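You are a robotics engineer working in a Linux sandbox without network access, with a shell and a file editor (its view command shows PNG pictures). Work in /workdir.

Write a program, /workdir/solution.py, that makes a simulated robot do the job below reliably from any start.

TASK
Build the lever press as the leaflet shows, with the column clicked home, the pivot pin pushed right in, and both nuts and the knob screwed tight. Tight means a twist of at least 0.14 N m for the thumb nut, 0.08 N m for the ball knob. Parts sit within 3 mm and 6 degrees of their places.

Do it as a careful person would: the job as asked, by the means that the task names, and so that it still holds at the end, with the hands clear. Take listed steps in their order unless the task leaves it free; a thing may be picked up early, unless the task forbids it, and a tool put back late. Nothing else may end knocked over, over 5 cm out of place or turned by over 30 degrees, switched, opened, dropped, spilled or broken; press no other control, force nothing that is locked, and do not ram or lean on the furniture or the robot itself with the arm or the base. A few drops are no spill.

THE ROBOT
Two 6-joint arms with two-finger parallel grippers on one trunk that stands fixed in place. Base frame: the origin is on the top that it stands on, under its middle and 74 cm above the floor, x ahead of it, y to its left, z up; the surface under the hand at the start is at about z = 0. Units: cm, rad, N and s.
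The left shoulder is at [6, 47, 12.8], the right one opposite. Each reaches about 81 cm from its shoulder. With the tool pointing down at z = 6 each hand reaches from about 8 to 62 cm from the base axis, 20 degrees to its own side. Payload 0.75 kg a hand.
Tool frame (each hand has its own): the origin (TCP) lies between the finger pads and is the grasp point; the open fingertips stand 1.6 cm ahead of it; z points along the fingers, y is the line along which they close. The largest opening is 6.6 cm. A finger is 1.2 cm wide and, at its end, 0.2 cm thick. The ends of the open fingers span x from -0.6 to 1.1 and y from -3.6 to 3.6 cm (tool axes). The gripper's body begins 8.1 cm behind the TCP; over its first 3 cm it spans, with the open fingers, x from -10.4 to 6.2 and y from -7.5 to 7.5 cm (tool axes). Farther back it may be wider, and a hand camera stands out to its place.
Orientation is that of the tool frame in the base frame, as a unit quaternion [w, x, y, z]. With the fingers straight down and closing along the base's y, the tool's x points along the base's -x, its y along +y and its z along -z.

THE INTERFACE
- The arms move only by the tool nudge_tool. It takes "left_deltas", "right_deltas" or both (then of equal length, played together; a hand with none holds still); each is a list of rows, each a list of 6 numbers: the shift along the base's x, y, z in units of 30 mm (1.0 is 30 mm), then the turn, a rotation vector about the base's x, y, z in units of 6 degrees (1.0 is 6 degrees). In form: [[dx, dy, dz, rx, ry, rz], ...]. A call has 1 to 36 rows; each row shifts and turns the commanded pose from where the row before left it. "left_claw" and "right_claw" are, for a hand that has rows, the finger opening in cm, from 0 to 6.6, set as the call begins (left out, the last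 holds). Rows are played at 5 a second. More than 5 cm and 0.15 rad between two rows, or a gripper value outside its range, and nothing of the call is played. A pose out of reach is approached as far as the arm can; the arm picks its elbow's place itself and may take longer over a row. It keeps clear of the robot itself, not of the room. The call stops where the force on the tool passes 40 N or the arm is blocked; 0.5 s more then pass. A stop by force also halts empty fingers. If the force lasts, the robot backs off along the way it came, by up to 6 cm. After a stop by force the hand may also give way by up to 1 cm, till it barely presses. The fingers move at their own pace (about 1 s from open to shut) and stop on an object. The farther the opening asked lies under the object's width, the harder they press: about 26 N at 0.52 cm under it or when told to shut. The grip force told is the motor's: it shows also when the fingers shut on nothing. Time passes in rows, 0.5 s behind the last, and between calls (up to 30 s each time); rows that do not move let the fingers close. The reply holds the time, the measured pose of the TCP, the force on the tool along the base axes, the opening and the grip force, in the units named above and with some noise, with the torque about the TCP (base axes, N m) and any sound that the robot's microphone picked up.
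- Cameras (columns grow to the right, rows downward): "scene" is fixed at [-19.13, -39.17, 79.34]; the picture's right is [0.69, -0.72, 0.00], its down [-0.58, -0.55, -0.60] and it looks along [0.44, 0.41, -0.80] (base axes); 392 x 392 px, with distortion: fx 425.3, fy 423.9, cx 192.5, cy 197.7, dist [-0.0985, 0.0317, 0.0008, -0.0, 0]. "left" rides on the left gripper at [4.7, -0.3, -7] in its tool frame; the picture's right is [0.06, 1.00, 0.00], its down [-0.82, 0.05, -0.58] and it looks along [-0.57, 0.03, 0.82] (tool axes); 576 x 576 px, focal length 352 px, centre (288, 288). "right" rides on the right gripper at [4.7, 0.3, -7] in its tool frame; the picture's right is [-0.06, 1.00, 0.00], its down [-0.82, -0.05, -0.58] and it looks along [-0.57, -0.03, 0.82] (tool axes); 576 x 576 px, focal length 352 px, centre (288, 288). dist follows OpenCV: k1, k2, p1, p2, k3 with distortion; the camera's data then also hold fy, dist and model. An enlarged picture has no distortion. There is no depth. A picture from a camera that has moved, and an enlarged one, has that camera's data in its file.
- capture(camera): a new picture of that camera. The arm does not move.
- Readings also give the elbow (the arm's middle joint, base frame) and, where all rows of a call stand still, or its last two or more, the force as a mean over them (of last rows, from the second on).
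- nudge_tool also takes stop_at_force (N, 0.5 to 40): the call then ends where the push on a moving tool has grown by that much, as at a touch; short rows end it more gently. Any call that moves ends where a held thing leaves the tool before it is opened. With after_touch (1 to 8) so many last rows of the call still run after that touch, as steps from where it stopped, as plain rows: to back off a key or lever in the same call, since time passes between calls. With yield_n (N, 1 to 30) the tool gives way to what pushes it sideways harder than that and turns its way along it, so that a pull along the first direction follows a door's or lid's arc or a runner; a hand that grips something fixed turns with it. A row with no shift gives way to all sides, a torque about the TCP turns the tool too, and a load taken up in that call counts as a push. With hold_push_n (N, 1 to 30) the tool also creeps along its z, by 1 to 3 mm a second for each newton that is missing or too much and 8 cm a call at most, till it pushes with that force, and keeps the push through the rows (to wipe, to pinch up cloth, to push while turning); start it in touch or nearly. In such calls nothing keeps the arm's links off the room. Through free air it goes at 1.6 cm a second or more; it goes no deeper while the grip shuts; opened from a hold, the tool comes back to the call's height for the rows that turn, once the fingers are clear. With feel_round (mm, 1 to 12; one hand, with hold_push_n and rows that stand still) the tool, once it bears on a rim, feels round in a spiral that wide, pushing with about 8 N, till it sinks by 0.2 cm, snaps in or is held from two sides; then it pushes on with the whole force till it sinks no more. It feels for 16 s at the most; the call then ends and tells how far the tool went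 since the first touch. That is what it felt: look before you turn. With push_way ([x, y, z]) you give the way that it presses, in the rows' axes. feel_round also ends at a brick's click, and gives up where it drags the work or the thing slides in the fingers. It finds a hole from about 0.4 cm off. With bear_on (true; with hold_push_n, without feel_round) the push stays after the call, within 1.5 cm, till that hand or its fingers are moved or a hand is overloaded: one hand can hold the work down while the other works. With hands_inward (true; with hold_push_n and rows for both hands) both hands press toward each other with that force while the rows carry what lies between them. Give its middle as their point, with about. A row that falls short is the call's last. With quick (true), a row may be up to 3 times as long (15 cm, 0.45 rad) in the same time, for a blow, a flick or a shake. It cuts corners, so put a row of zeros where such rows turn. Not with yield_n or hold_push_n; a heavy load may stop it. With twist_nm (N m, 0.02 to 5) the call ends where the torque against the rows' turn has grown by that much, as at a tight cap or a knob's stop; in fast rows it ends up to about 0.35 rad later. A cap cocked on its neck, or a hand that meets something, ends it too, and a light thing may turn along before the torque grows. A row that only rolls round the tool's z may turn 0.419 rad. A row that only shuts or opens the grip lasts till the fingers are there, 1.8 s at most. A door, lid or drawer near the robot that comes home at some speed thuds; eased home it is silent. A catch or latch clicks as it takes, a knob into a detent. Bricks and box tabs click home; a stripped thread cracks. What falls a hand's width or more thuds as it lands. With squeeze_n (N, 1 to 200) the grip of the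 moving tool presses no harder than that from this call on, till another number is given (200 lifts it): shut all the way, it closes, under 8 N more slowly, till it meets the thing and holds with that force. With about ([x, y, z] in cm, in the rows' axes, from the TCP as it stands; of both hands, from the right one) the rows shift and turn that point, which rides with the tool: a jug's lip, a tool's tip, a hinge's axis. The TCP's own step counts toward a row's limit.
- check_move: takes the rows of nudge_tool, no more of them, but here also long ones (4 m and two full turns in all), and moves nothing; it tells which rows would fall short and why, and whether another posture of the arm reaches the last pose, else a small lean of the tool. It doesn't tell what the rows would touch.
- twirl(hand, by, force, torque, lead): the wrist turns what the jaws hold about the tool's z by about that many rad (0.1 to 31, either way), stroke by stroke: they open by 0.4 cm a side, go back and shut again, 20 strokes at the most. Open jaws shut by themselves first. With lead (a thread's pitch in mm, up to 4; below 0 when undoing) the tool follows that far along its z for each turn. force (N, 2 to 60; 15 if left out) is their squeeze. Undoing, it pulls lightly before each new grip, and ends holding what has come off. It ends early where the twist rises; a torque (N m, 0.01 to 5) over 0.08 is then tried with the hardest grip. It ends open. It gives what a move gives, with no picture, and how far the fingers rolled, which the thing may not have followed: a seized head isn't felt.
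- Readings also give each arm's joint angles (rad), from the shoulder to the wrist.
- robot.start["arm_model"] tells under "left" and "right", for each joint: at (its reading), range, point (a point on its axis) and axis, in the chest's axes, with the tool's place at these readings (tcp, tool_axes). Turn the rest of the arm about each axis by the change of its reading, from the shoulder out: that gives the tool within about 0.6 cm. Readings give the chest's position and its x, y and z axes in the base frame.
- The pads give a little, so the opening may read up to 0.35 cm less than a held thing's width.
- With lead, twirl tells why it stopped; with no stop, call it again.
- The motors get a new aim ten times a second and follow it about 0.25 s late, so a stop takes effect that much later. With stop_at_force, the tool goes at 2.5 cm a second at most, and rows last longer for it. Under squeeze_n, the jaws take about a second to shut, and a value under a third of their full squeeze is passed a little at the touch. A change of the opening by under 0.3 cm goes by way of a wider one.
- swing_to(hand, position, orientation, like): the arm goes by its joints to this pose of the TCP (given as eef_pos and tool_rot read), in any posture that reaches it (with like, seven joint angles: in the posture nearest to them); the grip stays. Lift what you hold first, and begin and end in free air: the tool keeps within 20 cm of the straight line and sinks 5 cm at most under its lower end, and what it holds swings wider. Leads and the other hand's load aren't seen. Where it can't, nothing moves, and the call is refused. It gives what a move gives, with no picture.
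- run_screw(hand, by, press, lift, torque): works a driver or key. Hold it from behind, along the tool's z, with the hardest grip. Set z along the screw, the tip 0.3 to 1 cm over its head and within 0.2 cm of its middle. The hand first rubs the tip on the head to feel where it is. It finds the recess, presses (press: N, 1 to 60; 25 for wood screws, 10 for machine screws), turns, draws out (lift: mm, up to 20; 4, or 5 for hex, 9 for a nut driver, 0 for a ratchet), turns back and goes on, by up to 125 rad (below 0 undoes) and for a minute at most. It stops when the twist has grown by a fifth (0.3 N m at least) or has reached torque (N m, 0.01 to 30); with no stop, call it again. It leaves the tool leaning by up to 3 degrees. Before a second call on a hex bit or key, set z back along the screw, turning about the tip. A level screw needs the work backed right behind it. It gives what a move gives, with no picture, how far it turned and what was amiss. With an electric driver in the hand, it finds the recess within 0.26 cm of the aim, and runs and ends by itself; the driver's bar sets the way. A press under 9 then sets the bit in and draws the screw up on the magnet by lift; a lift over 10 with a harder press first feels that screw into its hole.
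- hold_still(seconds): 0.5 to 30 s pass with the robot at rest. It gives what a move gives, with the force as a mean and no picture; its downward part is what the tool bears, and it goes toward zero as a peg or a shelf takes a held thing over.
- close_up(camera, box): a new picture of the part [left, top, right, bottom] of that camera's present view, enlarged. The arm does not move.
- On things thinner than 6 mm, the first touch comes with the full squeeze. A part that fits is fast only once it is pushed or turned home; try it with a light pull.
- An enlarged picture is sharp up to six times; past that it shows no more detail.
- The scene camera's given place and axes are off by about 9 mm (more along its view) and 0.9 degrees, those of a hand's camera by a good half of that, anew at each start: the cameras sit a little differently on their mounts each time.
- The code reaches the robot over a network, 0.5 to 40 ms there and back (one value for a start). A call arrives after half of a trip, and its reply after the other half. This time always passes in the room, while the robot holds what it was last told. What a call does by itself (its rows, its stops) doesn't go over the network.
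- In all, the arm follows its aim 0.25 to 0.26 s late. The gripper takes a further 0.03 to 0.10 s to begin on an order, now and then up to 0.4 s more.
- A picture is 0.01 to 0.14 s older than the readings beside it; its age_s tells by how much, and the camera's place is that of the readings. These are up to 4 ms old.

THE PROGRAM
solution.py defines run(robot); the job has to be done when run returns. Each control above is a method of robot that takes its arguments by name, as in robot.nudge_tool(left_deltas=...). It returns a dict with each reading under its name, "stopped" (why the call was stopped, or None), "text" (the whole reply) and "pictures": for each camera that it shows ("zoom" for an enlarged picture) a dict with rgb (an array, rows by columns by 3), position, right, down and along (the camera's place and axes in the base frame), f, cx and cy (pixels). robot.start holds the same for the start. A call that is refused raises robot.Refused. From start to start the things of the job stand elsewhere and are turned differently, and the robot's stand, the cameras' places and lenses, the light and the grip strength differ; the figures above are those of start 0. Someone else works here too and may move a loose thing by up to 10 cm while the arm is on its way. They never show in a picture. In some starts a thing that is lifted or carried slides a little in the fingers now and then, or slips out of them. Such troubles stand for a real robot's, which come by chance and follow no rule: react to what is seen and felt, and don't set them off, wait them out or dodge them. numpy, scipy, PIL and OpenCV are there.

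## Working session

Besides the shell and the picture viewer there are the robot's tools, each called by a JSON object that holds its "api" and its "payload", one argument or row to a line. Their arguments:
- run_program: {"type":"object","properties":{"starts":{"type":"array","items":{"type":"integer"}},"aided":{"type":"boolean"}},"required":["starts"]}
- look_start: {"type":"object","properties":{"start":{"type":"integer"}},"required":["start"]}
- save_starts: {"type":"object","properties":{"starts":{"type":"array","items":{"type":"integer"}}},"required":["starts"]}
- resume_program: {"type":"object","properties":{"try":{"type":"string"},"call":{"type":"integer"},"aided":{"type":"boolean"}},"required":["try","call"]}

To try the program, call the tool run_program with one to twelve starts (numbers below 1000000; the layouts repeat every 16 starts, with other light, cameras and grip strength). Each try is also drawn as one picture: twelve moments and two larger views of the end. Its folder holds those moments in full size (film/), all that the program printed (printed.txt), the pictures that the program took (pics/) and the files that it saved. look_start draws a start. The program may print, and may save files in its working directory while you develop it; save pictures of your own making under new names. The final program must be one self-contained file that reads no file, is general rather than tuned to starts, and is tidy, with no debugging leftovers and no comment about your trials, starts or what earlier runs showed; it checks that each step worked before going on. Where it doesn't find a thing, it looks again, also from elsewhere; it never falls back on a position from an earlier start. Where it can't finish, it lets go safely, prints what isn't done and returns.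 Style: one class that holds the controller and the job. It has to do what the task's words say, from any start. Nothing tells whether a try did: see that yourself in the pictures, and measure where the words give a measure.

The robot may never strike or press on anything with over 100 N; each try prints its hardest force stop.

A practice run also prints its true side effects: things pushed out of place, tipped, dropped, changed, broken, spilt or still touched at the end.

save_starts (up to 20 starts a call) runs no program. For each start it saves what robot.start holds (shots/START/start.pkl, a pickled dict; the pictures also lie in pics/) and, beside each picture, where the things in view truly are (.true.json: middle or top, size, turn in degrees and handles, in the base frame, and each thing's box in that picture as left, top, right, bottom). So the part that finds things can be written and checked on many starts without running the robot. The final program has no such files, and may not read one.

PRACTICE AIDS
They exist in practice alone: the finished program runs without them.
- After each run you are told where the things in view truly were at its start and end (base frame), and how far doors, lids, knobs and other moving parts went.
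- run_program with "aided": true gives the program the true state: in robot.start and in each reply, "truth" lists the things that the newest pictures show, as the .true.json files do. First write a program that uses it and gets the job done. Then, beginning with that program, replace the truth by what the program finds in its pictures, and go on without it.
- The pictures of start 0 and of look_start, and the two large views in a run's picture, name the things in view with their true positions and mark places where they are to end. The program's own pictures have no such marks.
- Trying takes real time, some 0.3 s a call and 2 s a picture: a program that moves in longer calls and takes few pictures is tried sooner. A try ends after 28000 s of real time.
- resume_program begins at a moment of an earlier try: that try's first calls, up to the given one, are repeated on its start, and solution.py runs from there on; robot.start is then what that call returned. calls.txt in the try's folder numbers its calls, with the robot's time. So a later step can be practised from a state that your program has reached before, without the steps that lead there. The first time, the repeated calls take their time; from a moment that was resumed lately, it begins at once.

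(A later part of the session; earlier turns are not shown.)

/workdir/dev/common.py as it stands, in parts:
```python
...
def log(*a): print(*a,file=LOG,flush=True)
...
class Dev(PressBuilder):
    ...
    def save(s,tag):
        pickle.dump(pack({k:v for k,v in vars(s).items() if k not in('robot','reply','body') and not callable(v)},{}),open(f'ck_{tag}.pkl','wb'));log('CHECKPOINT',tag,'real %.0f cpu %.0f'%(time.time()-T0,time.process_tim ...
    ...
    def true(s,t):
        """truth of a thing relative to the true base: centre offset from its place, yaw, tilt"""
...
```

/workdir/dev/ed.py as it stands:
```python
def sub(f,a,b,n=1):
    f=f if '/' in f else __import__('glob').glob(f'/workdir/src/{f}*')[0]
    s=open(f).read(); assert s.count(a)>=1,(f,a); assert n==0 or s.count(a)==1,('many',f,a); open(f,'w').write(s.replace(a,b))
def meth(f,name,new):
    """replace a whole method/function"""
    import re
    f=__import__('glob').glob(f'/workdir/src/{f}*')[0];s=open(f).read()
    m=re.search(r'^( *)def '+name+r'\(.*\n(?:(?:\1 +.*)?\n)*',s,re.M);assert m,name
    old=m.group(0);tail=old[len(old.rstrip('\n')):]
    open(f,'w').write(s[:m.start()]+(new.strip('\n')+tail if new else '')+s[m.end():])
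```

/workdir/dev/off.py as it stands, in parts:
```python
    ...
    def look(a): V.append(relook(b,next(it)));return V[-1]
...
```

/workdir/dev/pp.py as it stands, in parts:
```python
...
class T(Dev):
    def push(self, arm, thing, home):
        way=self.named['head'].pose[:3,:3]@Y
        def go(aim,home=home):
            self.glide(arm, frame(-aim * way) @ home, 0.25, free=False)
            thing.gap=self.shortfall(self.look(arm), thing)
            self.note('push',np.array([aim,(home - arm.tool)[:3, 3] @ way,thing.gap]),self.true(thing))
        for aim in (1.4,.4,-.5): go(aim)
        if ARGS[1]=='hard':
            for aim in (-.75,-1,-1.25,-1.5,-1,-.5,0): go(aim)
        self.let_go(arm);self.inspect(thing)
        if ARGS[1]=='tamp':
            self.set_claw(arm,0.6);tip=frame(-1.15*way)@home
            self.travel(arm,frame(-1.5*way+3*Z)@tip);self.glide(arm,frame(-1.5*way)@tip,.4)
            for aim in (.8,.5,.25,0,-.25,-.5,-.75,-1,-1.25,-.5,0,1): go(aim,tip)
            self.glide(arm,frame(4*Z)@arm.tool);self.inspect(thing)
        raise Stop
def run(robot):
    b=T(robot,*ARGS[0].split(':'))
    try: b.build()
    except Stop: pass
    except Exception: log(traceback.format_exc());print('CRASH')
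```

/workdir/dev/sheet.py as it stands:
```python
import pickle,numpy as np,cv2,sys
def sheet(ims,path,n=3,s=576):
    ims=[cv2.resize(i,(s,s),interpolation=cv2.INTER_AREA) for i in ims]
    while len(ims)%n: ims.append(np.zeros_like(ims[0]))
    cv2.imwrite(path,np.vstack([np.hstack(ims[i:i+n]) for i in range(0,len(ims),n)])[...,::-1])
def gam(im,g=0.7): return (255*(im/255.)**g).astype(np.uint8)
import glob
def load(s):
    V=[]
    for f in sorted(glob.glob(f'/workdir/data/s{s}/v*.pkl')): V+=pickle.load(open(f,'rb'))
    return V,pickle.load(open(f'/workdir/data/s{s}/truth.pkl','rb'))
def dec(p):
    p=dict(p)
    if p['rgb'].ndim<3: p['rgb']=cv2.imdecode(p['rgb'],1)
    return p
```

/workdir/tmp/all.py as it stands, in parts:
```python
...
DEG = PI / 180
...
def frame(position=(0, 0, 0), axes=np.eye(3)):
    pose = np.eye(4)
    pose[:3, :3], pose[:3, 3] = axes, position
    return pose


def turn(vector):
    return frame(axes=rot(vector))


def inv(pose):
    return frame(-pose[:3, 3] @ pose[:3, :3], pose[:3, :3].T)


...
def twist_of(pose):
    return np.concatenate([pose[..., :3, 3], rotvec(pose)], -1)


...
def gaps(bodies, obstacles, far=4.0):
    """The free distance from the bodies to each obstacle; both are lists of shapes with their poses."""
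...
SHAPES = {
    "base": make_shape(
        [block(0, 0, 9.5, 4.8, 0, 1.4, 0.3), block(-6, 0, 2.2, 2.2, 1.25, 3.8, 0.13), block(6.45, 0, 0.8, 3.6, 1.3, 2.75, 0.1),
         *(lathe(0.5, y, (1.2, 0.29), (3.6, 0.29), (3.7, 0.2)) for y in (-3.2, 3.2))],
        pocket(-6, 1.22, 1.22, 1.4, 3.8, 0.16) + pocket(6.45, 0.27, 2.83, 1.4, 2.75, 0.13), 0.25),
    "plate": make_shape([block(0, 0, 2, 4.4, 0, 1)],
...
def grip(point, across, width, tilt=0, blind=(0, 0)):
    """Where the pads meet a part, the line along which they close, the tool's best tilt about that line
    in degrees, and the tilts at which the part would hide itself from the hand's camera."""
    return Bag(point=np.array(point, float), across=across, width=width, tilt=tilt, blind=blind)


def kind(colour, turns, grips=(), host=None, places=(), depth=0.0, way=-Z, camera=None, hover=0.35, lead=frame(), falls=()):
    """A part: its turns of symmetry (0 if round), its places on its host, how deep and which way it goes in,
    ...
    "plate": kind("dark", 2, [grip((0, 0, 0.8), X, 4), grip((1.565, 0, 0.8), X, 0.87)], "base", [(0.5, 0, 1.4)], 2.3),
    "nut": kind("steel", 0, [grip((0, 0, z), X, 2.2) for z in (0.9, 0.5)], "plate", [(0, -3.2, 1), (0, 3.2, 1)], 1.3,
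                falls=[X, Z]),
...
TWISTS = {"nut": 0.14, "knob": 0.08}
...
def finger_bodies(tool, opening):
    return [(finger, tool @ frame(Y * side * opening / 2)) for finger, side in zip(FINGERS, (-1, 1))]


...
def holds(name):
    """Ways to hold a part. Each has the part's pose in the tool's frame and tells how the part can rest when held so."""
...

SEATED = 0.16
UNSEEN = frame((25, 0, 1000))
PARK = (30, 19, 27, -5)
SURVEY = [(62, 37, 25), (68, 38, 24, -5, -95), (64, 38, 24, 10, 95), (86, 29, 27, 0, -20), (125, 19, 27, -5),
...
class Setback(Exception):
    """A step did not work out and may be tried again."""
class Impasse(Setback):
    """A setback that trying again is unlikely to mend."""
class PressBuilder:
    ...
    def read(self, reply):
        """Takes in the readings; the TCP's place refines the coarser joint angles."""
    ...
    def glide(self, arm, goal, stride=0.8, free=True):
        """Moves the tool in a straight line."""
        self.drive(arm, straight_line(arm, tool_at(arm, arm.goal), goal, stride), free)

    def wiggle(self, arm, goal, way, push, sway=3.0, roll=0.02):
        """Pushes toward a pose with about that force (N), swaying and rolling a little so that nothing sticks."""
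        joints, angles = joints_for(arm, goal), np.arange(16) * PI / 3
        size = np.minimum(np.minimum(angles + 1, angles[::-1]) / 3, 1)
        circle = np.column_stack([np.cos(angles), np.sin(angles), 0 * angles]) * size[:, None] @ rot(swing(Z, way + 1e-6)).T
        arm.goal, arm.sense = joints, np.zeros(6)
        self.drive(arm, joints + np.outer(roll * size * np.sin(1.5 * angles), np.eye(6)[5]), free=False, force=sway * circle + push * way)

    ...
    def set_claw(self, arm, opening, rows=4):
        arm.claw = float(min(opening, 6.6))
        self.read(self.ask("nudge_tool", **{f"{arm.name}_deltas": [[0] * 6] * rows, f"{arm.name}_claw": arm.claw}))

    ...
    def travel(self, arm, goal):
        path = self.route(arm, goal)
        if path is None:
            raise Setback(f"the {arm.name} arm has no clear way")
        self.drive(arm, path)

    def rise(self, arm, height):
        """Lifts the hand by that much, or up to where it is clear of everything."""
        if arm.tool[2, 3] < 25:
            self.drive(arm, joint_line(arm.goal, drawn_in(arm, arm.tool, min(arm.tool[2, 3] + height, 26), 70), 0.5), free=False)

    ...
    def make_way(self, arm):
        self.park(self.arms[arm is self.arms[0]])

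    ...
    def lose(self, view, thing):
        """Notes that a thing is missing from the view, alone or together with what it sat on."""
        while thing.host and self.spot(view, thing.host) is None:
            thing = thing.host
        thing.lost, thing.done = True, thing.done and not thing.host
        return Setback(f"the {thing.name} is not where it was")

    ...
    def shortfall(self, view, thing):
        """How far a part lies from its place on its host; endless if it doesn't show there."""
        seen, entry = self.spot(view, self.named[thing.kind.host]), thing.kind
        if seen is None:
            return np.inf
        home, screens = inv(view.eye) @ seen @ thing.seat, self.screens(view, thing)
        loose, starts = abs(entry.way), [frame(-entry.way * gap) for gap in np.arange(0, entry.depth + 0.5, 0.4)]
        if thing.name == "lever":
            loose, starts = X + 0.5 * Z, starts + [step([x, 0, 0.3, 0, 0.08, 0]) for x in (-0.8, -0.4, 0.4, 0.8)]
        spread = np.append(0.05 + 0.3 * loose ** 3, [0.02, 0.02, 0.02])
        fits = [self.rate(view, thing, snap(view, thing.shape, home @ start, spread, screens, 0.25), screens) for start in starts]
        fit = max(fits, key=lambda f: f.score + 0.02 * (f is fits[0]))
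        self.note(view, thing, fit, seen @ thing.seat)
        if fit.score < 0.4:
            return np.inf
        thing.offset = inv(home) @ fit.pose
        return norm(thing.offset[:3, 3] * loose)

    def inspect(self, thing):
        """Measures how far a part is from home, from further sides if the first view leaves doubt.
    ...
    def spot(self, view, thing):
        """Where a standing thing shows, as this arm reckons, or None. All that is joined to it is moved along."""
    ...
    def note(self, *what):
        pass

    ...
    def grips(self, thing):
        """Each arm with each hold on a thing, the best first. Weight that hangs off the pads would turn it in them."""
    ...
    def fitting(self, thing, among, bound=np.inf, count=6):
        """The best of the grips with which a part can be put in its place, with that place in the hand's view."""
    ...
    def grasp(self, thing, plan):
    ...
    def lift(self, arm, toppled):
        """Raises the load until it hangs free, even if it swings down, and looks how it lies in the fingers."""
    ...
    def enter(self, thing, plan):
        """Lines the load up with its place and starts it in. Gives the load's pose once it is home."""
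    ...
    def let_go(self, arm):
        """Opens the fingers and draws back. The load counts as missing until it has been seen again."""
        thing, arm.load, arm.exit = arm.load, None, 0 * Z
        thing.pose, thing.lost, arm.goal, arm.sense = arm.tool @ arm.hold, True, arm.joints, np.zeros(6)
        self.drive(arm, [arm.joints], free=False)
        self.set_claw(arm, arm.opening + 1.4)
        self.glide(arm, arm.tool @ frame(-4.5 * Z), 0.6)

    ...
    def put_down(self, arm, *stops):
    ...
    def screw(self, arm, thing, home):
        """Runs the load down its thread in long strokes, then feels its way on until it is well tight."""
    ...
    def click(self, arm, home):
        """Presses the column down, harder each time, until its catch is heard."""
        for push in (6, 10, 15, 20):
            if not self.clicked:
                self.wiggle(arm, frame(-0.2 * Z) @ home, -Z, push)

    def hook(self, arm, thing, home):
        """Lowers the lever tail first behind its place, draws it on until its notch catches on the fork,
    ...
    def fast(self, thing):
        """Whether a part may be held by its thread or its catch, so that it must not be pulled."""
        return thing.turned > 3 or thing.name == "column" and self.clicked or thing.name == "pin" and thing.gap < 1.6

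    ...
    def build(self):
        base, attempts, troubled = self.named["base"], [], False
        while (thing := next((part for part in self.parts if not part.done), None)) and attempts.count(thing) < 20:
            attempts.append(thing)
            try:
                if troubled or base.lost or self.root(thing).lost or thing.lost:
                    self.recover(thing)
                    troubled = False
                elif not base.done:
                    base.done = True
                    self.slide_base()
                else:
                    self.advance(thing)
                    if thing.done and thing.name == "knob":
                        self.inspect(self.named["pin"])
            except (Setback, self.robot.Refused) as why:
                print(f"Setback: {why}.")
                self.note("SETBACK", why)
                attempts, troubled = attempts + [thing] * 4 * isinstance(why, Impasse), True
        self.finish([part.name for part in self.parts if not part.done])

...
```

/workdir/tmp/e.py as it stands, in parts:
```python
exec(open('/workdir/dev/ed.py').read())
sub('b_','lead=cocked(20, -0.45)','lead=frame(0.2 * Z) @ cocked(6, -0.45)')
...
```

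```bash
cd /workdir && python3 - <<'EOF'
import glob,re,numpy as np
for d in sorted(glob.glob('runs/059_*')):
    L=open(d+'/log.txt').read().split('=====')[1:];out=[]
    for s in L:
        if not s.startswith((' nut',' knob')): continue
        lines=s.split('\n');zs=[];off=None
        for i,l in enumerate(lines):
            m=re.search(r"nudge_tool.*?\} \[([^\]]*)\].* w ([\d.]+)",l)
            if m: z=float(m.group(1).split()[2]);w=float(m.group(2))
            if m and (': 19}' in l or ': 2}' in l) and zs is not None: zs.append(z)
            if l.startswith('   @'): off=z-float(re.search(r'\[([^\]]*)\]',l).group(1).split()[2]);n=len(zs)
        if off is not None: zz=np.array(zs[:n])-off;out.append(f"{s.split()[0]} min {zz.min():.2f} last {zz[-1]:.2f}")
    print(d[-7:],' | '.join(out))
EOF
```

```text
start32 nut min -0.02 last -0.01 | nut min -0.10 last -0.09 | knob min -0.05 last -0.05
start33 nut min -0.02 last -0.02 | nut min -0.13 last -0.13 | knob min -14.60 last 0.06
start35 nut min -0.12 last -0.12 | nut min -0.16 last -0.16 | knob min -0.04 last -0.04
start37 nut min 0.15 last 0.19 | nut min -0.11 last -0.09 | knob min -0.09 last -0.07
start38 nut min -0.15 last -0.13 | nut min -0.01 last 0.07 | knob min -0.07 last -0.07
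start40 nut min -0.10 last -0.08 | nut min -0.16 last -0.15 | knob min -0.04 last -0.04
start41 nut min -0.09 last -0.08 | nut min 0.01 last 0.01 | knob min -14.32 last 0.12
start42 nut min -0.13 last -0.10 | nut min -0.12 last -0.09 | knob min 0.09 last 0.12
start45 nut min -0.16 last -0.14 | nut min -0.02 last 0.02 | knob min -0.06 last -0.05
start46 nut min -0.16 last -0.16 | nut min -0.12 last -0.12 | knob min 0.01 last 0.03
start47 nut min -0.14 last -0.13 | nut min -0.06 last -0.06 | knob min 0.01 last 0.01
```

```bash
cd /workdir && python3 - <<'EOF'
exec(open('/workdir/dev/ed.py').read())
sub('b_','for z in (0.9, 0.5)]','for z in (1.1, 0.5)]')
meth('h_','push','''
    def push(self, arm, thing, home):
        """Pushes the pin through the lever by stages. It watches the head meanwhile, which leans when the pin sticks."""
        head, snags = self.named["head"], 0
        way = head.pose[:3, 1]
        aim = thing.gap = (home - arm.tool)[:3, 3] @ way
        while thing.gap > 0.65 and snags < 5:
            if thing.gap - aim > 0.9:
                snags, aim = snags + 1, thing.gap - 0.4
                self.wiggle(arm, frame(-aim * way) @ home, way, min(2 + snags, 6), 2 + 0.4 * snags)
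            else:
                aim = max(aim - 1.0, -0.3)
                self.glide(arm, frame(-aim * way) @ home, 0.25, free=False)
            seen = self.spot(self.look(arm), head)
            thing.gap = (home - arm.tool if seen is None else seen @ thing.seat - arm.tool @ arm.hold)[:3, 3] @ way
            self.note("push", np.array([aim, (home - arm.tool)[:3, 3] @ way, thing.gap]), self.true(thing))
        if not self.fast(thing):
            self.named["lever"].done = False
            raise Setback("the pin sticks")

    def tamp(self, pin):
        """Pushes the pin right home with the closed fingertips. Held between them it would bind."""
        head = self.named["head"]
        for plan in self.fitting(pin, self.grips(pin), count=1):
            arm, seat = plan.arm, pin.seat @ inv(plan.hold.pose)
            pin.tried.append((plan.hold.rank, plan.hold.tilt))
            self.note("===== tamp", arm.name, plan.hold.tilt)
            self.make_way(arm)
            self.set_claw(arm, 4.5, 2)
            self.travel(arm, head.pose @ frame((0, -3.5, 3)) @ seat)
            seen = self.spot(view := self.look(arm), head)
            if seen is None:
                raise self.lose(view, head)
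            self.set_claw(arm, 0.3)
            reach = TOUCH - 0.02 * plan.hold.tilt
            for gap in (pin.gap + 1.2, -0.8, 1.0):
                self.glide(arm, seen @ frame(-(reach + gap) * Y) @ seat, 0.3, free=False)
                self.note("tamp", gap, twist_of(inv(seen) @ arm.tool @ inv(seat))[:3], self.look(arm) and self.true(pin))
            self.rise(arm, 3)
            pin.worked = True
''')
meth('h_','advance','''
    def fit(self, thing):
        """Takes a part to its place and works it home. Tells if it got there, and not just to a handier spot."""
        host, depth = self.named[thing.kind.host], thing.kind.depth
        started = thing.host is host and (self.fast(thing) or thing.gap < depth - 0.3 and thing.name != "lever")
        plan, toppled = self.plan(thing), thing.pose[2, 2] < 0.9
        arm, way = plan.arm, host.pose[:3, :3] @ thing.kind.way
        self.note("=====", thing.name, arm.name, round(plan.cost, 1), (plan.hold.rank, plan.hold.tilt), plan.stop is not None and plan.stop[:3, 2:].T.ravel(), started)
        thing.tried.append((plan.hold.rank, plan.hold.tilt))
        self.grasp(thing, plan)
        if started:
            home, arm.exit = frame(thing.gap * way) @ arm.tool @ arm.hold, -way * (depth + thing.kind.hover + 0.15)
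        else:
            self.lift(arm, toppled)
            if plan.stop is not None:
                self.put_down(arm, plan.stop)
                thing.tried, thing.lost = thing.tried[:-1], toppled
                return False
            home = self.enter(thing, plan)
        tool = home @ inv(arm.hold)
        if thing.name in TWISTS:
            self.screw(arm, thing, tool)
        elif thing.name == "lever":
            self.hook(arm, thing, home @ inv(thing.kind.lead))
        elif thing.name == "pin":
            self.push(arm, thing, tool)
        elif self.seat(arm, thing, tool) > max(depth - 1.0, 0.35):
            raise Setback(f"the {thing.name} sticks on its way in")
        elif thing.name == "column":
            self.click(arm, tool)
        thing.worked = self.clicked or thing.name != "column"
        self.let_go(arm)
        return True

    def advance(self, thing):
        """Takes a part one move nearer to being fitted, and checks it once it is."""
        pin = self.named["pin"]
        if thing is pin and self.fast(pin) or self.fit(thing):
            if thing is pin:
                self.tamp(pin)
            self.inspect(thing)
            if not thing.done:
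                raise Setback(f"the {thing.name} is not home")
            pin.done &= thing.name != "knob"  # Screwing the knob on may shake the pin back.
            self.save(thing.name)
''')
sub('h_','''                    if thing.done and thing.name == "knob":
                        self.inspect(self.named["pin"])
''','')
sub('e_','SEATED = 0.16\n','SEATED = 0.16\nTOUCH = 2.1\n')
sub('f_','''        spread = np.append(0.05 + 0.3 * loose ** 3, [0.02, 0.02, 0.02])
''','''        spread = np.append(0.05 + 0.3 * loose ** 3, [0.02, 0.02, 0.02])
        if thing.name == "pin":
            spread[4], starts = 0.15, [start @ turn(Y * roll * DEG) for start in starts for roll in (0, -20, 20)]
''')
EOF
python3 - <<'EOF'
exec(open('/workdir/dev/off.py').read())
for h in holds('pin'):
    if h.rank==0 and abs(h.tilt)<45:
        T=inv(h.pose)
        if T[1,0]<0:
            for b in np.arange(0,4,.02):
                if gaps(finger_bodies(frame(-b*Y)@T,.3),[(SHAPES['pin'],frame())])>0: break
            print(h.tilt,h.askew,round(b,2),T[:3,2])
EOF
```

```text
0 15 1.62 [ 0.  0. -1.]
8 7 1.78 [ 0.   -0.14 -0.99]
-8 23 1.46 [ 0.    0.14 -0.99]
16 1 2.0 [ 0.   -0.28 -0.96]
-16 31 1.34 [ 0.    0.28 -0.96]
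30 15 2.56 [ 0.   -0.5  -0.87]
40 25 3.24 [ 0.   -0.64 -0.77]
-30 45 1.36 [ 0.    0.5  -0.87]
-40 55 1.4 [ 0.    0.64 -0.77]
```

```bash
cd /workdir && python3 - <<'EOF'
exec(open('/workdir/dev/ed.py').read())
sub('e_','TOUCH = 2.1\n','')
meth('h_','tamp','''
    def tamp(self, pin):
        """Pushes the pin right home with the closed fingertips. Held between them it would bind."""
        head, plans = self.named["head"], self.fitting(pin, [grip for grip in self.grips(pin) if grip.hold.rank == 0], count=1)
        if not plans:
            raise Impasse("the pin is out of reach")
        arm, hold = plans[0].arm, plans[0].hold
        touch = inv(hold.pose)
        while gaps(finger_bodies(touch, 0.3), [(pin.shape, frame())]) < 0:
            touch = frame(-0.05 * Y) @ touch
        self.note("===== tamp", arm.name, hold.tilt, touch[:3, 3])
        self.make_way(arm)
        self.set_claw(arm, 4.5, 2)
        self.travel(arm, head.pose @ pin.seat @ frame((0, -1.5, 4)) @ touch)
        seen = self.spot(view := self.look(arm), head)
        if seen is None:
            raise self.lose(view, head)
        self.set_claw(arm, 0.3)
        for shift in ((0, -pin.gap - 1.0, 2.5), (0, -pin.gap - 1.0, 0), 0.8 * Y, -0.8 * Y, (0, -1.5, 4)):
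            self.glide(arm, seen @ pin.seat @ frame(shift) @ touch, 0.3, free=False)
            self.note("tamp", shift, twist_of(inv(seen @ pin.seat) @ arm.tool @ inv(touch))[:3], self.look(arm) and self.true(pin))
        pin.worked = True
''')
sub('h_','''            if not thing.done:
                raise Setback(f"the {thing.name} is not home")
            pin''','''            if not thing.done:
                thing.tried += [None] * (thing is pin)
                raise Setback(f"the {thing.name} is not home")
            pin''')
EOF
python3 build.py full; cp -r src tmp/src_062
```

```text
(no output)
```

{"api": "run_program", "payload": {
  "starts": [34,36,39,43,44,48,49,51,53,54,56,57],
  "aided": true
}}

```text
start 34: the program ran to its end; ended at 1336 s after 1075 calls; force stops 0; side effects: none; picture: runs/062_start34/film.png
truly, at the start (base frame, cm): press base middle [38.7, -14.4, 1.9], turned 178.0 degrees; press head middle [42.1, 32.4, 4.4], turned -171.0 degrees; guide bush middle [28.5, -48.1, 1.9], turned 152.0 degrees; steel ram middle [41.1, -31.1, 5.2], turned -74.0 degrees; finger guard middle [42.6, -36.1, 3.4], turned -74.0 degrees; red lever middle [31.9, -30.7, 1.6], turned -93.0 degrees; pivot pin middle [26.6, -37.9, 0.9], turned -123.0 degrees; thumb nut middle [20.4, 11.3, 0.7], turned -71.0 degrees; thumb nut middle [26.4, 27.2, 0.7], turned -71.0 degrees; square column middle [46.4, 9.4, 5.6], turned -123.0 degrees; ball knob middle [18.3, -37.4, 1.4], turned 103.0 degrees; wooden holder middle [41.8, -33.6, 1.5], turned -74.0 degrees; leaflet middle [60.7, -14.8, 13.3], turned -89.0 degrees
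truly, at the end (base frame, cm): press base middle [38.6, -14.5, 1.9], turned 178.0 degrees; die plate middle [38.2, -14.4, 1.9], turned 178.0 degrees; brass nest middle [38.2, -14.4, 2.6], turned 178.0 degrees; press head middle [41.3, -14.6, 14.8], turned 178.0 degrees; guide bush middle [38.1, -14.5, 12.1], turned 152.0 degrees; return spring middle [38.0, -14.5, 14.6], turned 56.0 degrees; steel ram middle [38.1, -14.5, 11.9], turned -76.0 degrees; finger guard middle [32.3, -14.3, 4.4], turned -2.0 degrees; red lever middle [37.5, -14.3, 18.3], turned 176.0 degrees; pivot pin middle [41.8, -13.8, 18.0], turned 178.0 degrees; thumb nut middle [38.2, -11.2, 3.1], turned -132.0 degrees; thumb nut middle [38.1, -17.6, 3.1], turned -111.0 degrees; square column middle [44.6, -14.6, 7.0], turned -91.0 degrees; ball knob middle [31.8, -14.0, 19.9], turned 54.0 degrees; wooden holder middle [41.7, -33.6, 1.5], turned -73.0 degrees
Setback: the nut slipped out of the fingers.
The press is built.

start 36: the program ran to its end; ended at 1236 s after 896 calls; force stops 0; side effects: none; picture: runs/062_start36/film.png
truly, at the start (base frame, cm): press base middle [19.5, 4.4, 1.9], turned 36.0 degrees; die plate middle [16.3, 24.3, 0.5], turned -17.0 degrees; brass nest middle [36.0, 19.3, 1.2], turned 29.0 degrees; press head middle [27.0, 41.7, 4.4], turned 169.0 degrees; guide bush middle [9.9, -8.6, 1.9], turned -75.0 degrees; return spring middle [17.4, -26.0, 1.1], turned 90.0 degrees; steel ram middle [34.0, -19.3, 5.2], turned -121.0 degrees; finger guard middle [31.4, -23.7, 3.4], turned -121.0 degrees; red lever middle [21.4, -19.5, 1.6], turned -95.0 degrees; pivot pin middle [14.0, -20.4, 0.9], turned -125.0 degrees; thumb nut middle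 [-6.3, 27.6, 0.7], turned 43.0 degrees; thumb nut middle [17.6, 40.2, 0.7], turned 0.0 degrees; square column middle [22.9, 27.6, 5.6], turned -62.0 degrees; ball knob middle [17.7, -32.4, 1.4], turned 90.0 degrees; leaflet middle [50.1, 12.5, 13.3], turned -88.0 degrees; wooden holder middle [32.7, -21.5, 1.5], turned -121.0 degrees
truly, at the end (base frame, cm): press base middle [19.1, 2.4, 1.9], turned 40.0 degrees; die plate middle [19.5, 2.8, 1.9], turned 40.0 degrees; brass nest middle [19.5, 2.7, 2.6], turned 40.0 degrees; press head middle [17.0, 0.7, 14.8], turned 40.0 degrees; guide bush middle [19.5, 2.8, 12.2], turned -82.0 degrees; return spring middle [17.4, -26.0, 1.1], turned 90.0 degrees; steel ram middle [34.0, -19.3, 5.2], turned -121.0 degrees; finger guard middle [24.0, 6.6, 4.4], turned 40.0 degrees; red lever middle [21.4, -19.5, 1.6], turned -95.0 degrees; pivot pin middle [14.0, -20.4, 0.9], turned -125.0 degrees; thumb nut middle [17.4, 5.2, 3.1], turned -76.0 degrees; thumb nut middle [21.5, 0.3, 3.1], turned 176.0 degrees; square column middle [14.5, -1.4, 7.0], turned 40.0 degrees; ball knob middle [17.7, -32.4, 1.4], turned 90.0 degrees; wooden holder middle [32.7, -21.6, 1.5], turned -121.0 degrees; leaflet middle [50.1, 12.5, 13.3], turned -88.0 degrees
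Setback: the nut slipped out of the fingers.
Setback: the bush is not home.
Setback: the fingers missed the bush.
Setback: the fingers missed the bush.
Setback: the fingers missed the bush.
Setback: the fingers missed the bush.
Setback: the fingers missed the bush.
Setback: the fingers missed the bush.
Setback: the fingers missed the bush.
Setback: the fingers missed the bush.
Setback: the fingers missed the bush.
Not fitted: bush, spring, ram, lever, pin, knob.

start 39: the program ran to its end; ended at 1303 s after 971 calls; force stops 0; side effects: none; picture: runs/062_start39/film.png
truly, at the start (base frame, cm): press base middle [24.2, -1.9, 1.9], turned 52.0 degrees; die plate middle [39.5, 14.0, 0.5], turned -87.0 degrees; brass nest middle [40.4, 41.8, 1.2], turned 10.0 degrees; press head middle [15.2, 19.1, 4.4], turned -93.0 degrees; guide bush middle [51.7, -27.4, 1.9], turned 160.0 degrees; return spring middle [37.4, -4.2, 1.1], turned 124.0 degrees; steel ram middle [42.6, -15.5, 5.2], turned -74.0 degrees; finger guard middle [44.1, -20.5, 3.4], turned -74.0 degrees; red lever middle [31.9, -22.7, 1.6], turned -88.0 degrees; pivot pin middle [21.4, -28.6, 0.9], turned -114.0 degrees; thumb nut middle [24.5, 26.5, 0.7], turned 48.0 degrees; thumb nut middle [13.2, 31.8, 0.7], turned -160.0 degrees; square column middle [43.3, 27.5, 5.6], turned -95.0 degrees; ball knob middle [41.7, -44.3, 1.4], turned 52.0 degrees; wooden holder middle [43.3, -18.0, 1.5], turned -74.0 degrees; leaflet middle [60.2, 1.5, 13.3], turned -88.0 degrees
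truly, at the end (base frame, cm): press base middle [15.0, -4.2, 1.9], turned 43.0 degrees; die plate middle [15.4, -3.8, 1.9], turned 42.0 degrees; brass nest middle [15.4, -3.8, 2.6], turned -138.0 degrees; press head middle [13.0, -6.0, 14.8], turned 43.0 degrees; guide bush middle [15.4, -3.8, 12.1], turned -96.0 degrees; steel ram middle [15.4, -3.8, 11.9], turned 116.0 degrees; finger guard middle [19.7, 0.2, 4.4], turned -137.0 degrees; red lever middle [15.9, -3.5, 18.3], turned 41.0 degrees; pivot pin middle [13.2, -6.8, 18.0], turned 43.0 degrees; thumb nut middle [13.2, -1.5, 3.1], turned -175.0 degrees; thumb nut middle [17.5, -6.2, 3.1], turned 159.0 degrees; square column middle [10.6, -8.2, 7.0], turned 43.0 degrees; ball knob middle [20.2, 0.2, 19.9], turned -102.0 degrees; wooden holder middle [43.3, -18.1, 1.5], turned -74.0 degrees
truly, parts that move: brown box left lid wing turns from 90 (shut) to 0 (open) degrees: 0 at the start, 0 to 0 on the way, 0 at the end
Setback: the knob is not home.
Setback: the knob is not home.
The press is built.

start 43: the program ran to its end; ended at 791 s after 567 calls; force stops 0; side effects: none; picture: runs/062_start43/film.png
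truly, at the start (base frame, cm): press base middle [22.9, -13.6, 1.9], turned 76.0 degrees; die plate middle [16.2, 17.5, 0.5], turned 138.0 degrees; brass nest middle [25.4, 32.4, 1.2], turned 22.0 degrees; press head middle [38.8, 15.9, 4.4], turned 129.0 degrees; guide bush middle [28.4, 3.9, 1.9], turned 91.0 degrees; return spring middle [37.0, -3.0, 1.1], turned 129.0 degrees; steel ram middle [41.6, -24.8, 5.2], turned -101.0 degrees; finger guard middle [40.6, -29.9, 3.4], turned -101.0 degrees; red lever middle [33.2, -21.0, 1.6], turned -90.0 degrees; pivot pin middle [17.3, -28.2, 0.9], turned -85.0 degrees; thumb nut middle [18.6, 31.3, 0.7], turned 117.0 degrees; thumb nut middle [34.1, 44.3, 0.7], turned -52.0 degrees; square column middle [40.4, 24.2, 5.6], turned -75.0 degrees; wooden holder middle [41.1, -27.3, 1.5], turned -101.0 degrees; leaflet middle [57.2, 9.3, 13.3], turned -91.0 degrees
truly, at the end (base frame, cm): press base middle [22.8, -13.6, 1.9], turned 76.0 degrees; die plate middle [22.9, -13.1, 1.9], turned 76.0 degrees; brass nest middle [17.2, -0.1, 1.1], turned 0.0 degrees; press head middle [38.8, 15.9, 4.4], turned 129.0 degrees; guide bush middle [28.4, 3.9, 1.9], turned 91.0 degrees; return spring middle [37.0, -3.0, 1.1], turned 129.0 degrees; steel ram middle [41.6, -24.8, 5.2], turned -101.0 degrees; finger guard middle [40.6, -29.9, 3.4], turned -101.0 degrees; red lever middle [33.2, -21.0, 1.6], turned -90.0 degrees; pivot pin middle [17.3, -28.2, 0.9], turned -85.0 degrees; thumb nut middle [26.1, -13.9, 3.1], turned 81.0 degrees; thumb nut middle [19.8, -12.4, 3.1], turned -167.0 degrees; square column middle [40.4, 24.2, 5.6], turned -75.0 degrees; ball knob middle [19.3, -40.4, 1.4], turned -141.0 degrees; wooden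 holder middle [41.1, -27.3, 1.5], turned -101.0 degrees
Setback: the nut is not where it was.
Setback: the nest slipped out of the fingers.
Setback: there is no grip that takes the nest to its place.
Setback: there is no grip that takes the nest to its place.
Setback: there is no grip that takes the nest to its place.
Not fitted: nest, guard, column, head, bush, spring, ram, lever, pin, knob.

start 44: the program ran to its end; ended at 1326 s after 1061 calls; force stops 1, the hardest at 40 N; side effects: none; picture: runs/062_start44/film.png
truly, at the start (base frame, cm): press base middle [30.7, 0.9, 1.9], turned -57.0 degrees; die plate middle [22.9, 26.3, 0.5], turned -35.0 degrees; brass nest middle [36.1, 21.3, 1.2], turned -84.0 degrees; press head middle [45.3, 13.5, 4.4], turned -92.0 degrees; guide bush middle [17.1, 0.4, 1.9], turned -144.0 degrees; return spring middle [41.0, -16.4, 1.1], turned 84.0 degrees; steel ram middle [39.1, -25.9, 5.2], turned -61.0 degrees; finger guard middle [41.6, -30.4, 3.4], turned -61.0 degrees; red lever middle [30.6, -28.2, 1.6], turned -89.0 degrees; pivot pin middle [16.0, -30.2, 0.9], turned -65.0 degrees; thumb nut middle [30.9, 38.9, 0.7], turned -179.0 degrees; thumb nut middle [27.2, 46.6, 0.7], turned -146.0 degrees; square column middle [38.4, 28.6, 5.6], turned -102.0 degrees; ball knob middle [26.1, -36.4, 1.4], turned 101.0 degrees; wooden holder middle [40.3, -28.1, 1.5], turned -61.0 degrees; leaflet middle [61.8, 2.1, 13.3], turned -90.0 degrees
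truly, at the end (base frame, cm): press base middle [25.5, 1.0, 1.9], turned -87.0 degrees; die plate middle [25.4, 0.5, 1.9], turned 93.0 degrees; brass nest middle [25.4, 0.5, 2.6], turned -86.0 degrees; press head middle [25.3, 3.7, 14.8], turned -87.0 degrees; guide bush middle [25.5, 0.4, 12.1], turned -19.0 degrees; steel ram middle [25.5, 0.4, 11.9], turned -29.0 degrees; finger guard middle [25.9, -5.4, 4.4], turned -86.0 degrees; red lever middle [25.4, -0.2, 18.3], turned -88.0 degrees; pivot pin middle [24.5, 4.1, 17.9], turned -86.0 degrees; thumb nut middle [28.7, 0.7, 3.1], turned 114.0 degrees; thumb nut middle [22.3, 0.3, 3.1], turned 106.0 degrees; square column middle [25.1, 7.0, 7.0], turned -177.0 degrees; ball knob middle [25.6, -5.8, 19.9], turned 163.0 degrees; wooden holder middle [40.0, -28.3, 1.5], turned -62.0 degrees
Setback: the pin is not where it was.
The press is built.

start 48: the program ran to its end; ended at 1389 s after 1175 calls; force stops 0; side effects: none; picture: runs/062_start48/film.png
truly, at the start (base frame, cm): press base middle [24.8, 2.8, 1.9], turned 65.0 degrees; die plate middle [17.4, 36.9, 0.5], turned 162.0 degrees; brass nest middle [10.0, 11.2, 1.2], turned -175.0 degrees; press head middle [42.6, 33.4, 4.4], turned -74.0 degrees; guide bush middle [33.4, -14.0, 1.9], turned 13.0 degrees; return spring middle [17.1, -10.8, 1.1], turned 49.0 degrees; steel ram middle [24.3, -18.5, 5.2], turned -85.0 degrees; finger guard middle [24.7, -23.7, 3.4], turned -85.0 degrees; red lever middle [9.9, -14.9, 1.6], turned -61.0 degrees; pivot pin middle [25.1, -31.0, 0.9], turned -62.0 degrees; thumb nut middle [15.6, 26.9, 0.7], turned -116.0 degrees; thumb nut middle [9.1, 31.7, 0.7], turned 118.0 degrees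; square column middle [26.3, 26.1, 5.6], turned -47.0 degrees; ball knob middle [10.9, -30.5, 1.4], turned 51.0 degrees; leaflet middle [49.6, 3.2, 13.3], turned -94.0 degrees; wooden holder middle [24.5, -21.1, 1.5], turned -85.0 degrees
truly, at the end (base frame, cm): press base middle [24.0, 0.4, 1.9], turned 56.0 degrees; die plate middle [24.3, 0.9, 1.9], turned -124.0 degrees; brass nest middle [24.3, 0.9, 2.6], turned -124.0 degrees; press head middle [22.5, -1.8, 14.8], turned 56.0 degrees; guide bush middle [24.3, 0.8, 12.2], turned 162.0 degrees; return spring middle [24.3, 0.8, 14.6], turned -53.0 degrees; steel ram middle [24.2, 0.8, 11.9], turned -106.0 degrees; finger guard middle [27.6, 5.7, 4.4], turned -123.0 degrees; red lever middle [24.6, 1.5, 18.3], turned 56.0 degrees; pivot pin middle [22.9, -2.6, 18.0], turned 56.0 degrees; thumb nut middle [21.6, 2.6, 3.1], turned -140.0 degrees; thumb nut middle [27.0, -0.9, 3.1], turned 103.0 degrees; square column middle [20.7, -4.6, 7.0], turned 56.0 degrees; ball knob middle [27.8, 6.1, 19.9], turned 34.0 degrees; wooden holder middle [24.4, -21.2, 1.5], turned -84.0 degrees
The press is built.

start 49: the program ran to its end; ended at 1421 s after 1069 calls; force stops 0; side effects: none; picture: runs/062_start49/film.png
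truly, at the start (base frame, cm): press base middle [33.9, -7.1, 1.9], turned 176.0 degrees; die plate middle [2.5, 29.0, 0.5], turned 61.0 degrees; brass nest middle [28.3, 6.7, 1.2], turned -10.0 degrees; press head middle [33.1, 12.4, 4.4], turned -179.0 degrees; guide bush middle [37.3, -43.3, 1.9], turned -3.0 degrees; return spring middle [4.5, -9.6, 1.1], turned 3.0 degrees; steel ram middle [38.4, -21.0, 5.2], turned -78.0 degrees; finger guard middle [39.5, -26.1, 3.4], turned -78.0 degrees; red lever middle [24.5, -23.6, 1.6], turned 55.0 degrees; pivot pin middle [9.9, -27.2, 0.9], turned -121.0 degrees; thumb nut middle [12.4, 21.3, 0.7], turned 103.0 degrees; thumb nut middle [33.2, 38.7, 0.7], turned -145.0 degrees; square column middle [34.3, 18.6, 5.6], turned -95.0 degrees; ball knob middle [7.9, -34.4, 1.4], turned 15.0 degrees; wooden holder middle [39.0, -23.5, 1.5], turned -78.0 degrees; leaflet middle [55.7, -3.4, 13.3], turned -89.0 degrees
truly, at the end (base frame, cm): press base middle [31.4, -10.2, 1.9], turned 174.0 degrees; die plate middle [30.9, -10.2, 1.9], turned -6.0 degrees; brass nest middle [30.9, -10.2, 2.6], turned -6.0 degrees; press head middle [34.1, -10.5, 14.8], turned 174.0 degrees; guide bush middle [30.9, -10.1, 12.2], turned -8.0 degrees; return spring middle [30.8, -10.2, 14.6], turned -82.0 degrees; steel ram middle [30.9, -10.1, 11.9], turned -110.0 degrees; finger guard middle [25.1, -9.4, 4.4], turned 174.0 degrees; red lever middle [30.3, -10.0, 18.3], turned 173.0 degrees; pivot pin middle [34.6, -9.9, 18.0], turned 174.0 degrees; thumb nut middle [30.6, -13.3, 3.1], turned 48.0 degrees; thumb nut middle [31.3, -6.9, 3.1], turned 86.0 degrees; square column middle [37.4, -10.8, 7.0], turned -96.0 degrees; ball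 knob middle [24.7, -9.3, 19.9], turned -157.0 degrees; wooden holder middle [38.9, -23.6, 1.5], turned -78.0 degrees
The press is built.

start 51: the program ran to its end; ended at 1268 s after 1001 calls; force stops 0; side effects: none; picture: runs/062_start51/film.png
truly, at the start (base frame, cm): press base middle [26.6, 3.0, 1.9], turned 35.0 degrees; die plate middle [52.4, 38.6, 0.5], turned -81.0 degrees; brass nest middle [18.0, 17.9, 1.2], turned 136.0 degrees; press head middle [28.3, 42.1, 4.4], turned -55.0 degrees; guide bush middle [21.6, -37.0, 1.9], turned 160.0 degrees; return spring middle [23.3, -10.5, 1.1], turned 138.0 degrees; steel ram middle [37.9, -18.7, 5.2], turned -76.0 degrees; finger guard middle [39.2, -23.8, 3.4], turned -76.0 degrees; red lever middle [29.5, -17.4, 1.6], turned -96.0 degrees; pivot pin middle [34.7, -33.7, 0.9], turned -102.0 degrees; thumb nut middle [13.0, 17.5, 0.7], turned -90.0 degrees; thumb nut middle [7.1, 31.1, 0.7], turned 5.0 degrees; square column middle [47.4, 25.2, 5.6], turned -121.0 degrees; ball knob middle [13.5, -33.8, 1.4], turned 43.0 degrees; wooden holder middle [38.5, -21.2, 1.5], turned -76.0 degrees; leaflet middle [58.2, -4.1, 13.3], turned -92.0 degrees
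truly, at the end (base frame, cm): press base middle [18.5, -2.8, 1.9], turned 53.0 degrees; die plate middle [18.8, -2.3, 1.9], turned -126.0 degrees; brass nest middle [18.8, -2.3, 2.6], turned -127.0 degrees; press head middle [16.9, -4.9, 14.8], turned 53.0 degrees; guide bush middle [18.8, -2.3, 12.2], turned -3.0 degrees; return spring middle [18.8, -2.3, 14.6], turned 39.0 degrees; steel ram middle [18.8, -2.3, 11.9], turned 107.0 degrees; finger guard middle [22.3, 2.4, 4.4], turned -127.0 degrees; red lever middle [19.1, -1.8, 18.3], turned 53.0 degrees; pivot pin middle [17.2, -5.7, 18.0], turned 53.0 degrees; thumb nut middle [21.4, -4.3, 3.1], turned -160.0 degrees; thumb nut middle [16.3, -0.5, 3.1], turned -57.0 degrees; square column middle [14.9, -7.6, 7.0], turned 53.0 degrees; ball knob middle [22.5, 2.8, 19.9], turned -160.0 degrees; wooden holder middle [38.4, -21.3, 1.5], turned -76.0 degrees
The press is built.

start 53: the program ran to its end; ended at 1382 s after 1237 calls; force stops 0; side effects: none; picture: runs/062_start53/film.png
truly, at the start (base frame, cm): press base middle [30.0, 0.0, 1.9], turned 142.0 degrees; die plate middle [37.6, 41.4, 0.5], turned 46.0 degrees; brass nest middle [44.8, 30.8, 1.2], turned -108.0 degrees; press head middle [31.2, 13.3, 4.4], turned 4.0 degrees; guide bush middle [10.3, -29.8, 1.9], turned 36.0 degrees; steel ram middle [35.0, -15.5, 5.2], turned -85.0 degrees; finger guard middle [35.5, -20.7, 3.4], turned -85.0 degrees; red lever middle [28.6, -23.9, 1.6], turned -85.0 degrees; pivot pin middle [21.4, -19.5, 0.9], turned -98.0 degrees; thumb nut middle [9.7, 24.2, 0.7], turned 46.0 degrees; thumb nut middle [21.6, 43.5, 0.7], turned -39.0 degrees; square column middle [27.2,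 30.5, 5.6], turned -58.0 degrees; ball knob middle [4.7, -31.7, 1.4], turned 118.0 degrees; wooden holder middle [35.3, -18.1, 1.5], turned -85.0 degrees; leaflet middle [54.2, -0.9, 13.3], turned -88.0 degrees
truly, at the end (base frame, cm): press base middle [19.0, -4.6, 1.9], turned 133.0 degrees; die plate middle [18.7, -4.2, 1.9], turned -47.0 degrees; brass nest middle [18.7, -4.2, 2.6], turned 133.0 degrees; press head middle [20.8, -6.6, 14.8], turned 133.0 degrees; guide bush middle [18.6, -4.2, 12.2], turned -93.0 degrees; return spring middle [18.5, -4.2, 14.6], turned -28.0 degrees; steel ram middle [18.6, -4.2, 11.9], turned -152.0 degrees; finger guard middle [14.7, 0.2, 4.4], turned -47.0 degrees; red lever middle [18.1, -3.9, 18.3], turned 134.0 degrees; pivot pin middle [21.7, -6.4, 18.0], turned 133.0 degrees; thumb nut middle [21.0, -2.0, 3.1], turned 26.0 degrees; thumb nut middle [16.3, -6.4, 3.1], turned -159.0 degrees; square column middle [23.1, -9.0, 7.0], turned 43.0 degrees; ball knob middle [14.1, 0.2, 19.9], turned -4.0 degrees; wooden holder middle [35.2, -18.1, 1.5], turned -85.0 degrees
Setback: the knob is not where it was.
The press is built.

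start 54: the program ran to its end; ended at 1352 s after 1206 calls; force stops 0; side effects: none; picture: runs/062_start54/film.png
truly, at the start (base frame, cm): press base middle [20.5, -0.4, 1.9], turned -158.0 degrees; die plate middle [-10.9, 36.6, 0.5], turned -156.0 degrees; brass nest middle [2.9, 28.4, 1.2], turned 47.0 degrees; press head middle [20.1, 24.3, 4.4], turned -96.0 degrees; guide bush middle [16.6, 11.7, 1.9], turned 119.0 degrees; return spring middle [40.9, -31.6, 1.1], turned 106.0 degrees; steel ram middle [30.5, -14.8, 5.2], turned -104.0 degrees; finger guard middle [29.3, -19.9, 3.4], turned -104.0 degrees; red lever middle [8.3, -17.8, 1.6], turned 180.0 degrees; pivot pin middle [11.6, -26.8, 0.9], turned -89.0 degrees; thumb nut middle [11.2, 21.1, 0.7], turned -106.0 degrees; thumb nut middle [25.0, 37.3, 0.7], turned 78.0 degrees; square column middle [26.6, 30.1, 5.6], turned -61.0 degrees; ball knob middle [-0.1, -30.7, 1.4], turned -52.0 degrees; leaflet middle [46.4, 4.8, 13.3], turned -89.0 degrees; wooden holder middle [29.9, -17.4, 1.5], turned -104.0 degrees
truly, at the end (base frame, cm): press base middle [20.5, -0.3, 1.9], turned -158.0 degrees; die plate middle [20.0, -0.5, 1.9], turned 22.0 degrees; brass nest middle [20.0, -0.6, 2.6], turned 22.0 degrees; press head middle [23.0, 0.6, 14.8], turned -158.0 degrees; guide bush middle [20.0, -0.5, 12.2], turned -104.0 degrees; return spring middle [20.0, -0.6, 14.6], turned 98.0 degrees; steel ram middle [20.0, -0.6, 11.9], turned -97.0 degrees; finger guard middle [14.5, -2.7, 4.4], turned 21.0 degrees; red lever middle [19.4, -0.9, 18.3], turned -159.0 degrees; pivot pin middle [23.1, 1.4, 18.0], turned -158.0 degrees; thumb nut middle [18.8, 2.5, 3.1],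 turned 157.0 degrees; thumb nut middle [21.2, -3.5, 3.1], turned 46.0 degrees; square column middle [26.0, 1.9, 7.0], turned -158.0 degrees; ball knob middle [14.1, -2.9, 19.9], turned 117.0 degrees; wooden holder middle [29.8, -17.6, 1.5], turned -103.0 degrees; leaflet middle [46.4, 4.8, 13.3], turned -89.0 degrees
Setback: the plate has slid in the fingers.
Setback: the knob has slid in the fingers.
The press is built.

start 56: the program ran to its end; ended at 1305 s after 979 calls; force stops 0; side effects: none; picture: runs/062_start56/film.png
truly, at the start (base frame, cm): press base middle [24.8, -3.5, 1.9], turned -140.0 degrees; die plate middle [2.9, 8.7, 0.5], turned -82.0 degrees; brass nest middle [25.8, 11.7, 1.2], turned -42.0 degrees; press head middle [44.5, 26.4, 4.4], turned 67.0 degrees; guide bush middle [40.8, -33.6, 1.9], turned 152.0 degrees; return spring middle [39.8, -29.2, 1.1], turned 167.0 degrees; steel ram middle [34.4, -18.3, 5.2], turned -84.0 degrees; finger guard middle [34.9, -23.4, 3.4], turned -84.0 degrees; red lever middle [21.9, -23.7, 1.6], turned -136.0 degrees; pivot pin middle [8.7, -30.2, 0.9], turned -73.0 degrees; thumb nut middle [12.2, 30.8, 0.7], turned -29.0 degrees; thumb nut middle [8.8, 35.6, 0.7], turned -19.0 degrees; square column middle [27.2, 21.6, 5.6], turned -48.0 degrees; ball knob middle [22.4, -36.2, 1.4], turned 164.0 degrees; wooden holder middle [34.7, -20.9, 1.5], turned -84.0 degrees; leaflet middle [55.1, -4.5, 13.3], turned -89.0 degrees
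truly, at the end (base frame, cm): press base middle [16.0, -4.0, 1.9], turned -137.0 degrees; die plate middle [15.7, -4.3, 1.9], turned -137.0 degrees; brass nest middle [15.7, -4.3, 2.6], turned 42.0 degrees; press head middle [18.0, -2.2, 14.8], turned -138.0 degrees; guide bush middle [15.6, -4.3, 12.1], turned 105.0 degrees; steel ram middle [15.6, -4.3, 11.9], turned -92.0 degrees; finger guard middle [11.3, -8.3, 4.4], turned -137.0 degrees; red lever middle [15.0, -4.6, 18.3], turned -140.0 degrees; pivot pin middle [17.8, -1.3, 18.0], turned -138.0 degrees; thumb nut middle [13.5, -1.9, 3.1], turned -60.0 degrees; thumb nut middle [17.8, -6.6, 3.1], turned 101.0 degrees; square column middle [20.4, 0.1, 7.0], turned -138.0 degrees; ball knob middle [10.7, -8.3, 19.9], turned 174.0 degrees; wooden holder middle [34.6, -21.0, 1.5], turned -84.0 degrees
Setback: the bush is not where it was.
The press is built.

start 57: the program ran to its end; ended at 1886 s after 1475 calls; force stops 0; side effects: none; picture: runs/062_start57/film.png
truly, at the start (base frame, cm): press base middle [20.3, -5.6, 1.9], turned 30.0 degrees; die plate middle [32.9, 32.1, 0.5], turned -63.0 degrees; brass nest middle [39.3, 1.5, 1.2], turned -141.0 degrees; press head middle [22.8, 13.7, 4.4], turned 70.0 degrees; guide bush middle [46.5, -34.5, 1.9], turned -169.0 degrees; return spring middle [24.6, -37.2, 1.1], turned -93.0 degrees; steel ram middle [39.5, -17.8, 5.2], turned -112.0 degrees; finger guard middle [37.5, -22.6, 3.4], turned -112.0 degrees; red lever middle [28.4, -25.3, 1.6], turned -82.0 degrees; pivot pin middle [22.7, -26.9, 0.9], turned -100.0 degrees; thumb nut middle [31.4, 18.3, 0.7], turned -116.0 degrees; thumb nut middle [13.8, 35.0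, 0.7], turned 70.0 degrees; square column middle [38.9, 17.5, 5.6], turned -95.0 degrees; ball knob middle [14.2, -36.4, 1.4], turned -11.0 degrees; wooden holder middle [38.5, -20.2, 1.5], turned -112.0 degrees; leaflet middle [56.4, -5.8, 13.3], turned -90.0 degrees
truly, at the end (base frame, cm): press base middle [20.3, -5.6, 1.9], turned 30.0 degrees; die plate middle [20.8, -5.4, 1.9], turned -150.0 degrees; brass nest middle [20.8, -5.4, 2.6], turned -150.0 degrees; press head middle [18.0, -6.9, 14.8], turned 30.0 degrees; guide bush middle [20.8, -5.3, 12.2], turned -64.0 degrees; return spring middle [20.8, -5.2, 14.6], turned 90.0 degrees; steel ram middle [20.8, -5.3, 11.9], turned 63.0 degrees; finger guard middle [25.9, -2.4, 4.4], turned 30.0 degrees; red lever middle [21.4, -5.1, 18.3], turned 28.0 degrees; pivot pin middle [18.0, -7.8, 18.0], turned 30.0 degrees; thumb nut middle [19.2, -2.6, 3.1], turned 24.0 degrees; thumb nut middle [22.4, -8.1, 3.1], turned 85.0 degrees; square column middle [15.1, -8.6, 7.0], turned 120.0 degrees; ball knob middle [26.3, -2.4, 19.9], turned 64.0 degrees; wooden holder middle [38.4, -20.3, 1.5], turned -112.0 degrees
Setback: the nut slipped out of the fingers.
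Setback: the guard is not home.
Setback: the knob is not home.
Setback: the knob is not home.
Setback: the knob is not home.
Setback: the knob is not home.
Setback: the knob is not home.
Setback: the knob is not home.
Setback: the knob is not home.
The press is built.
```

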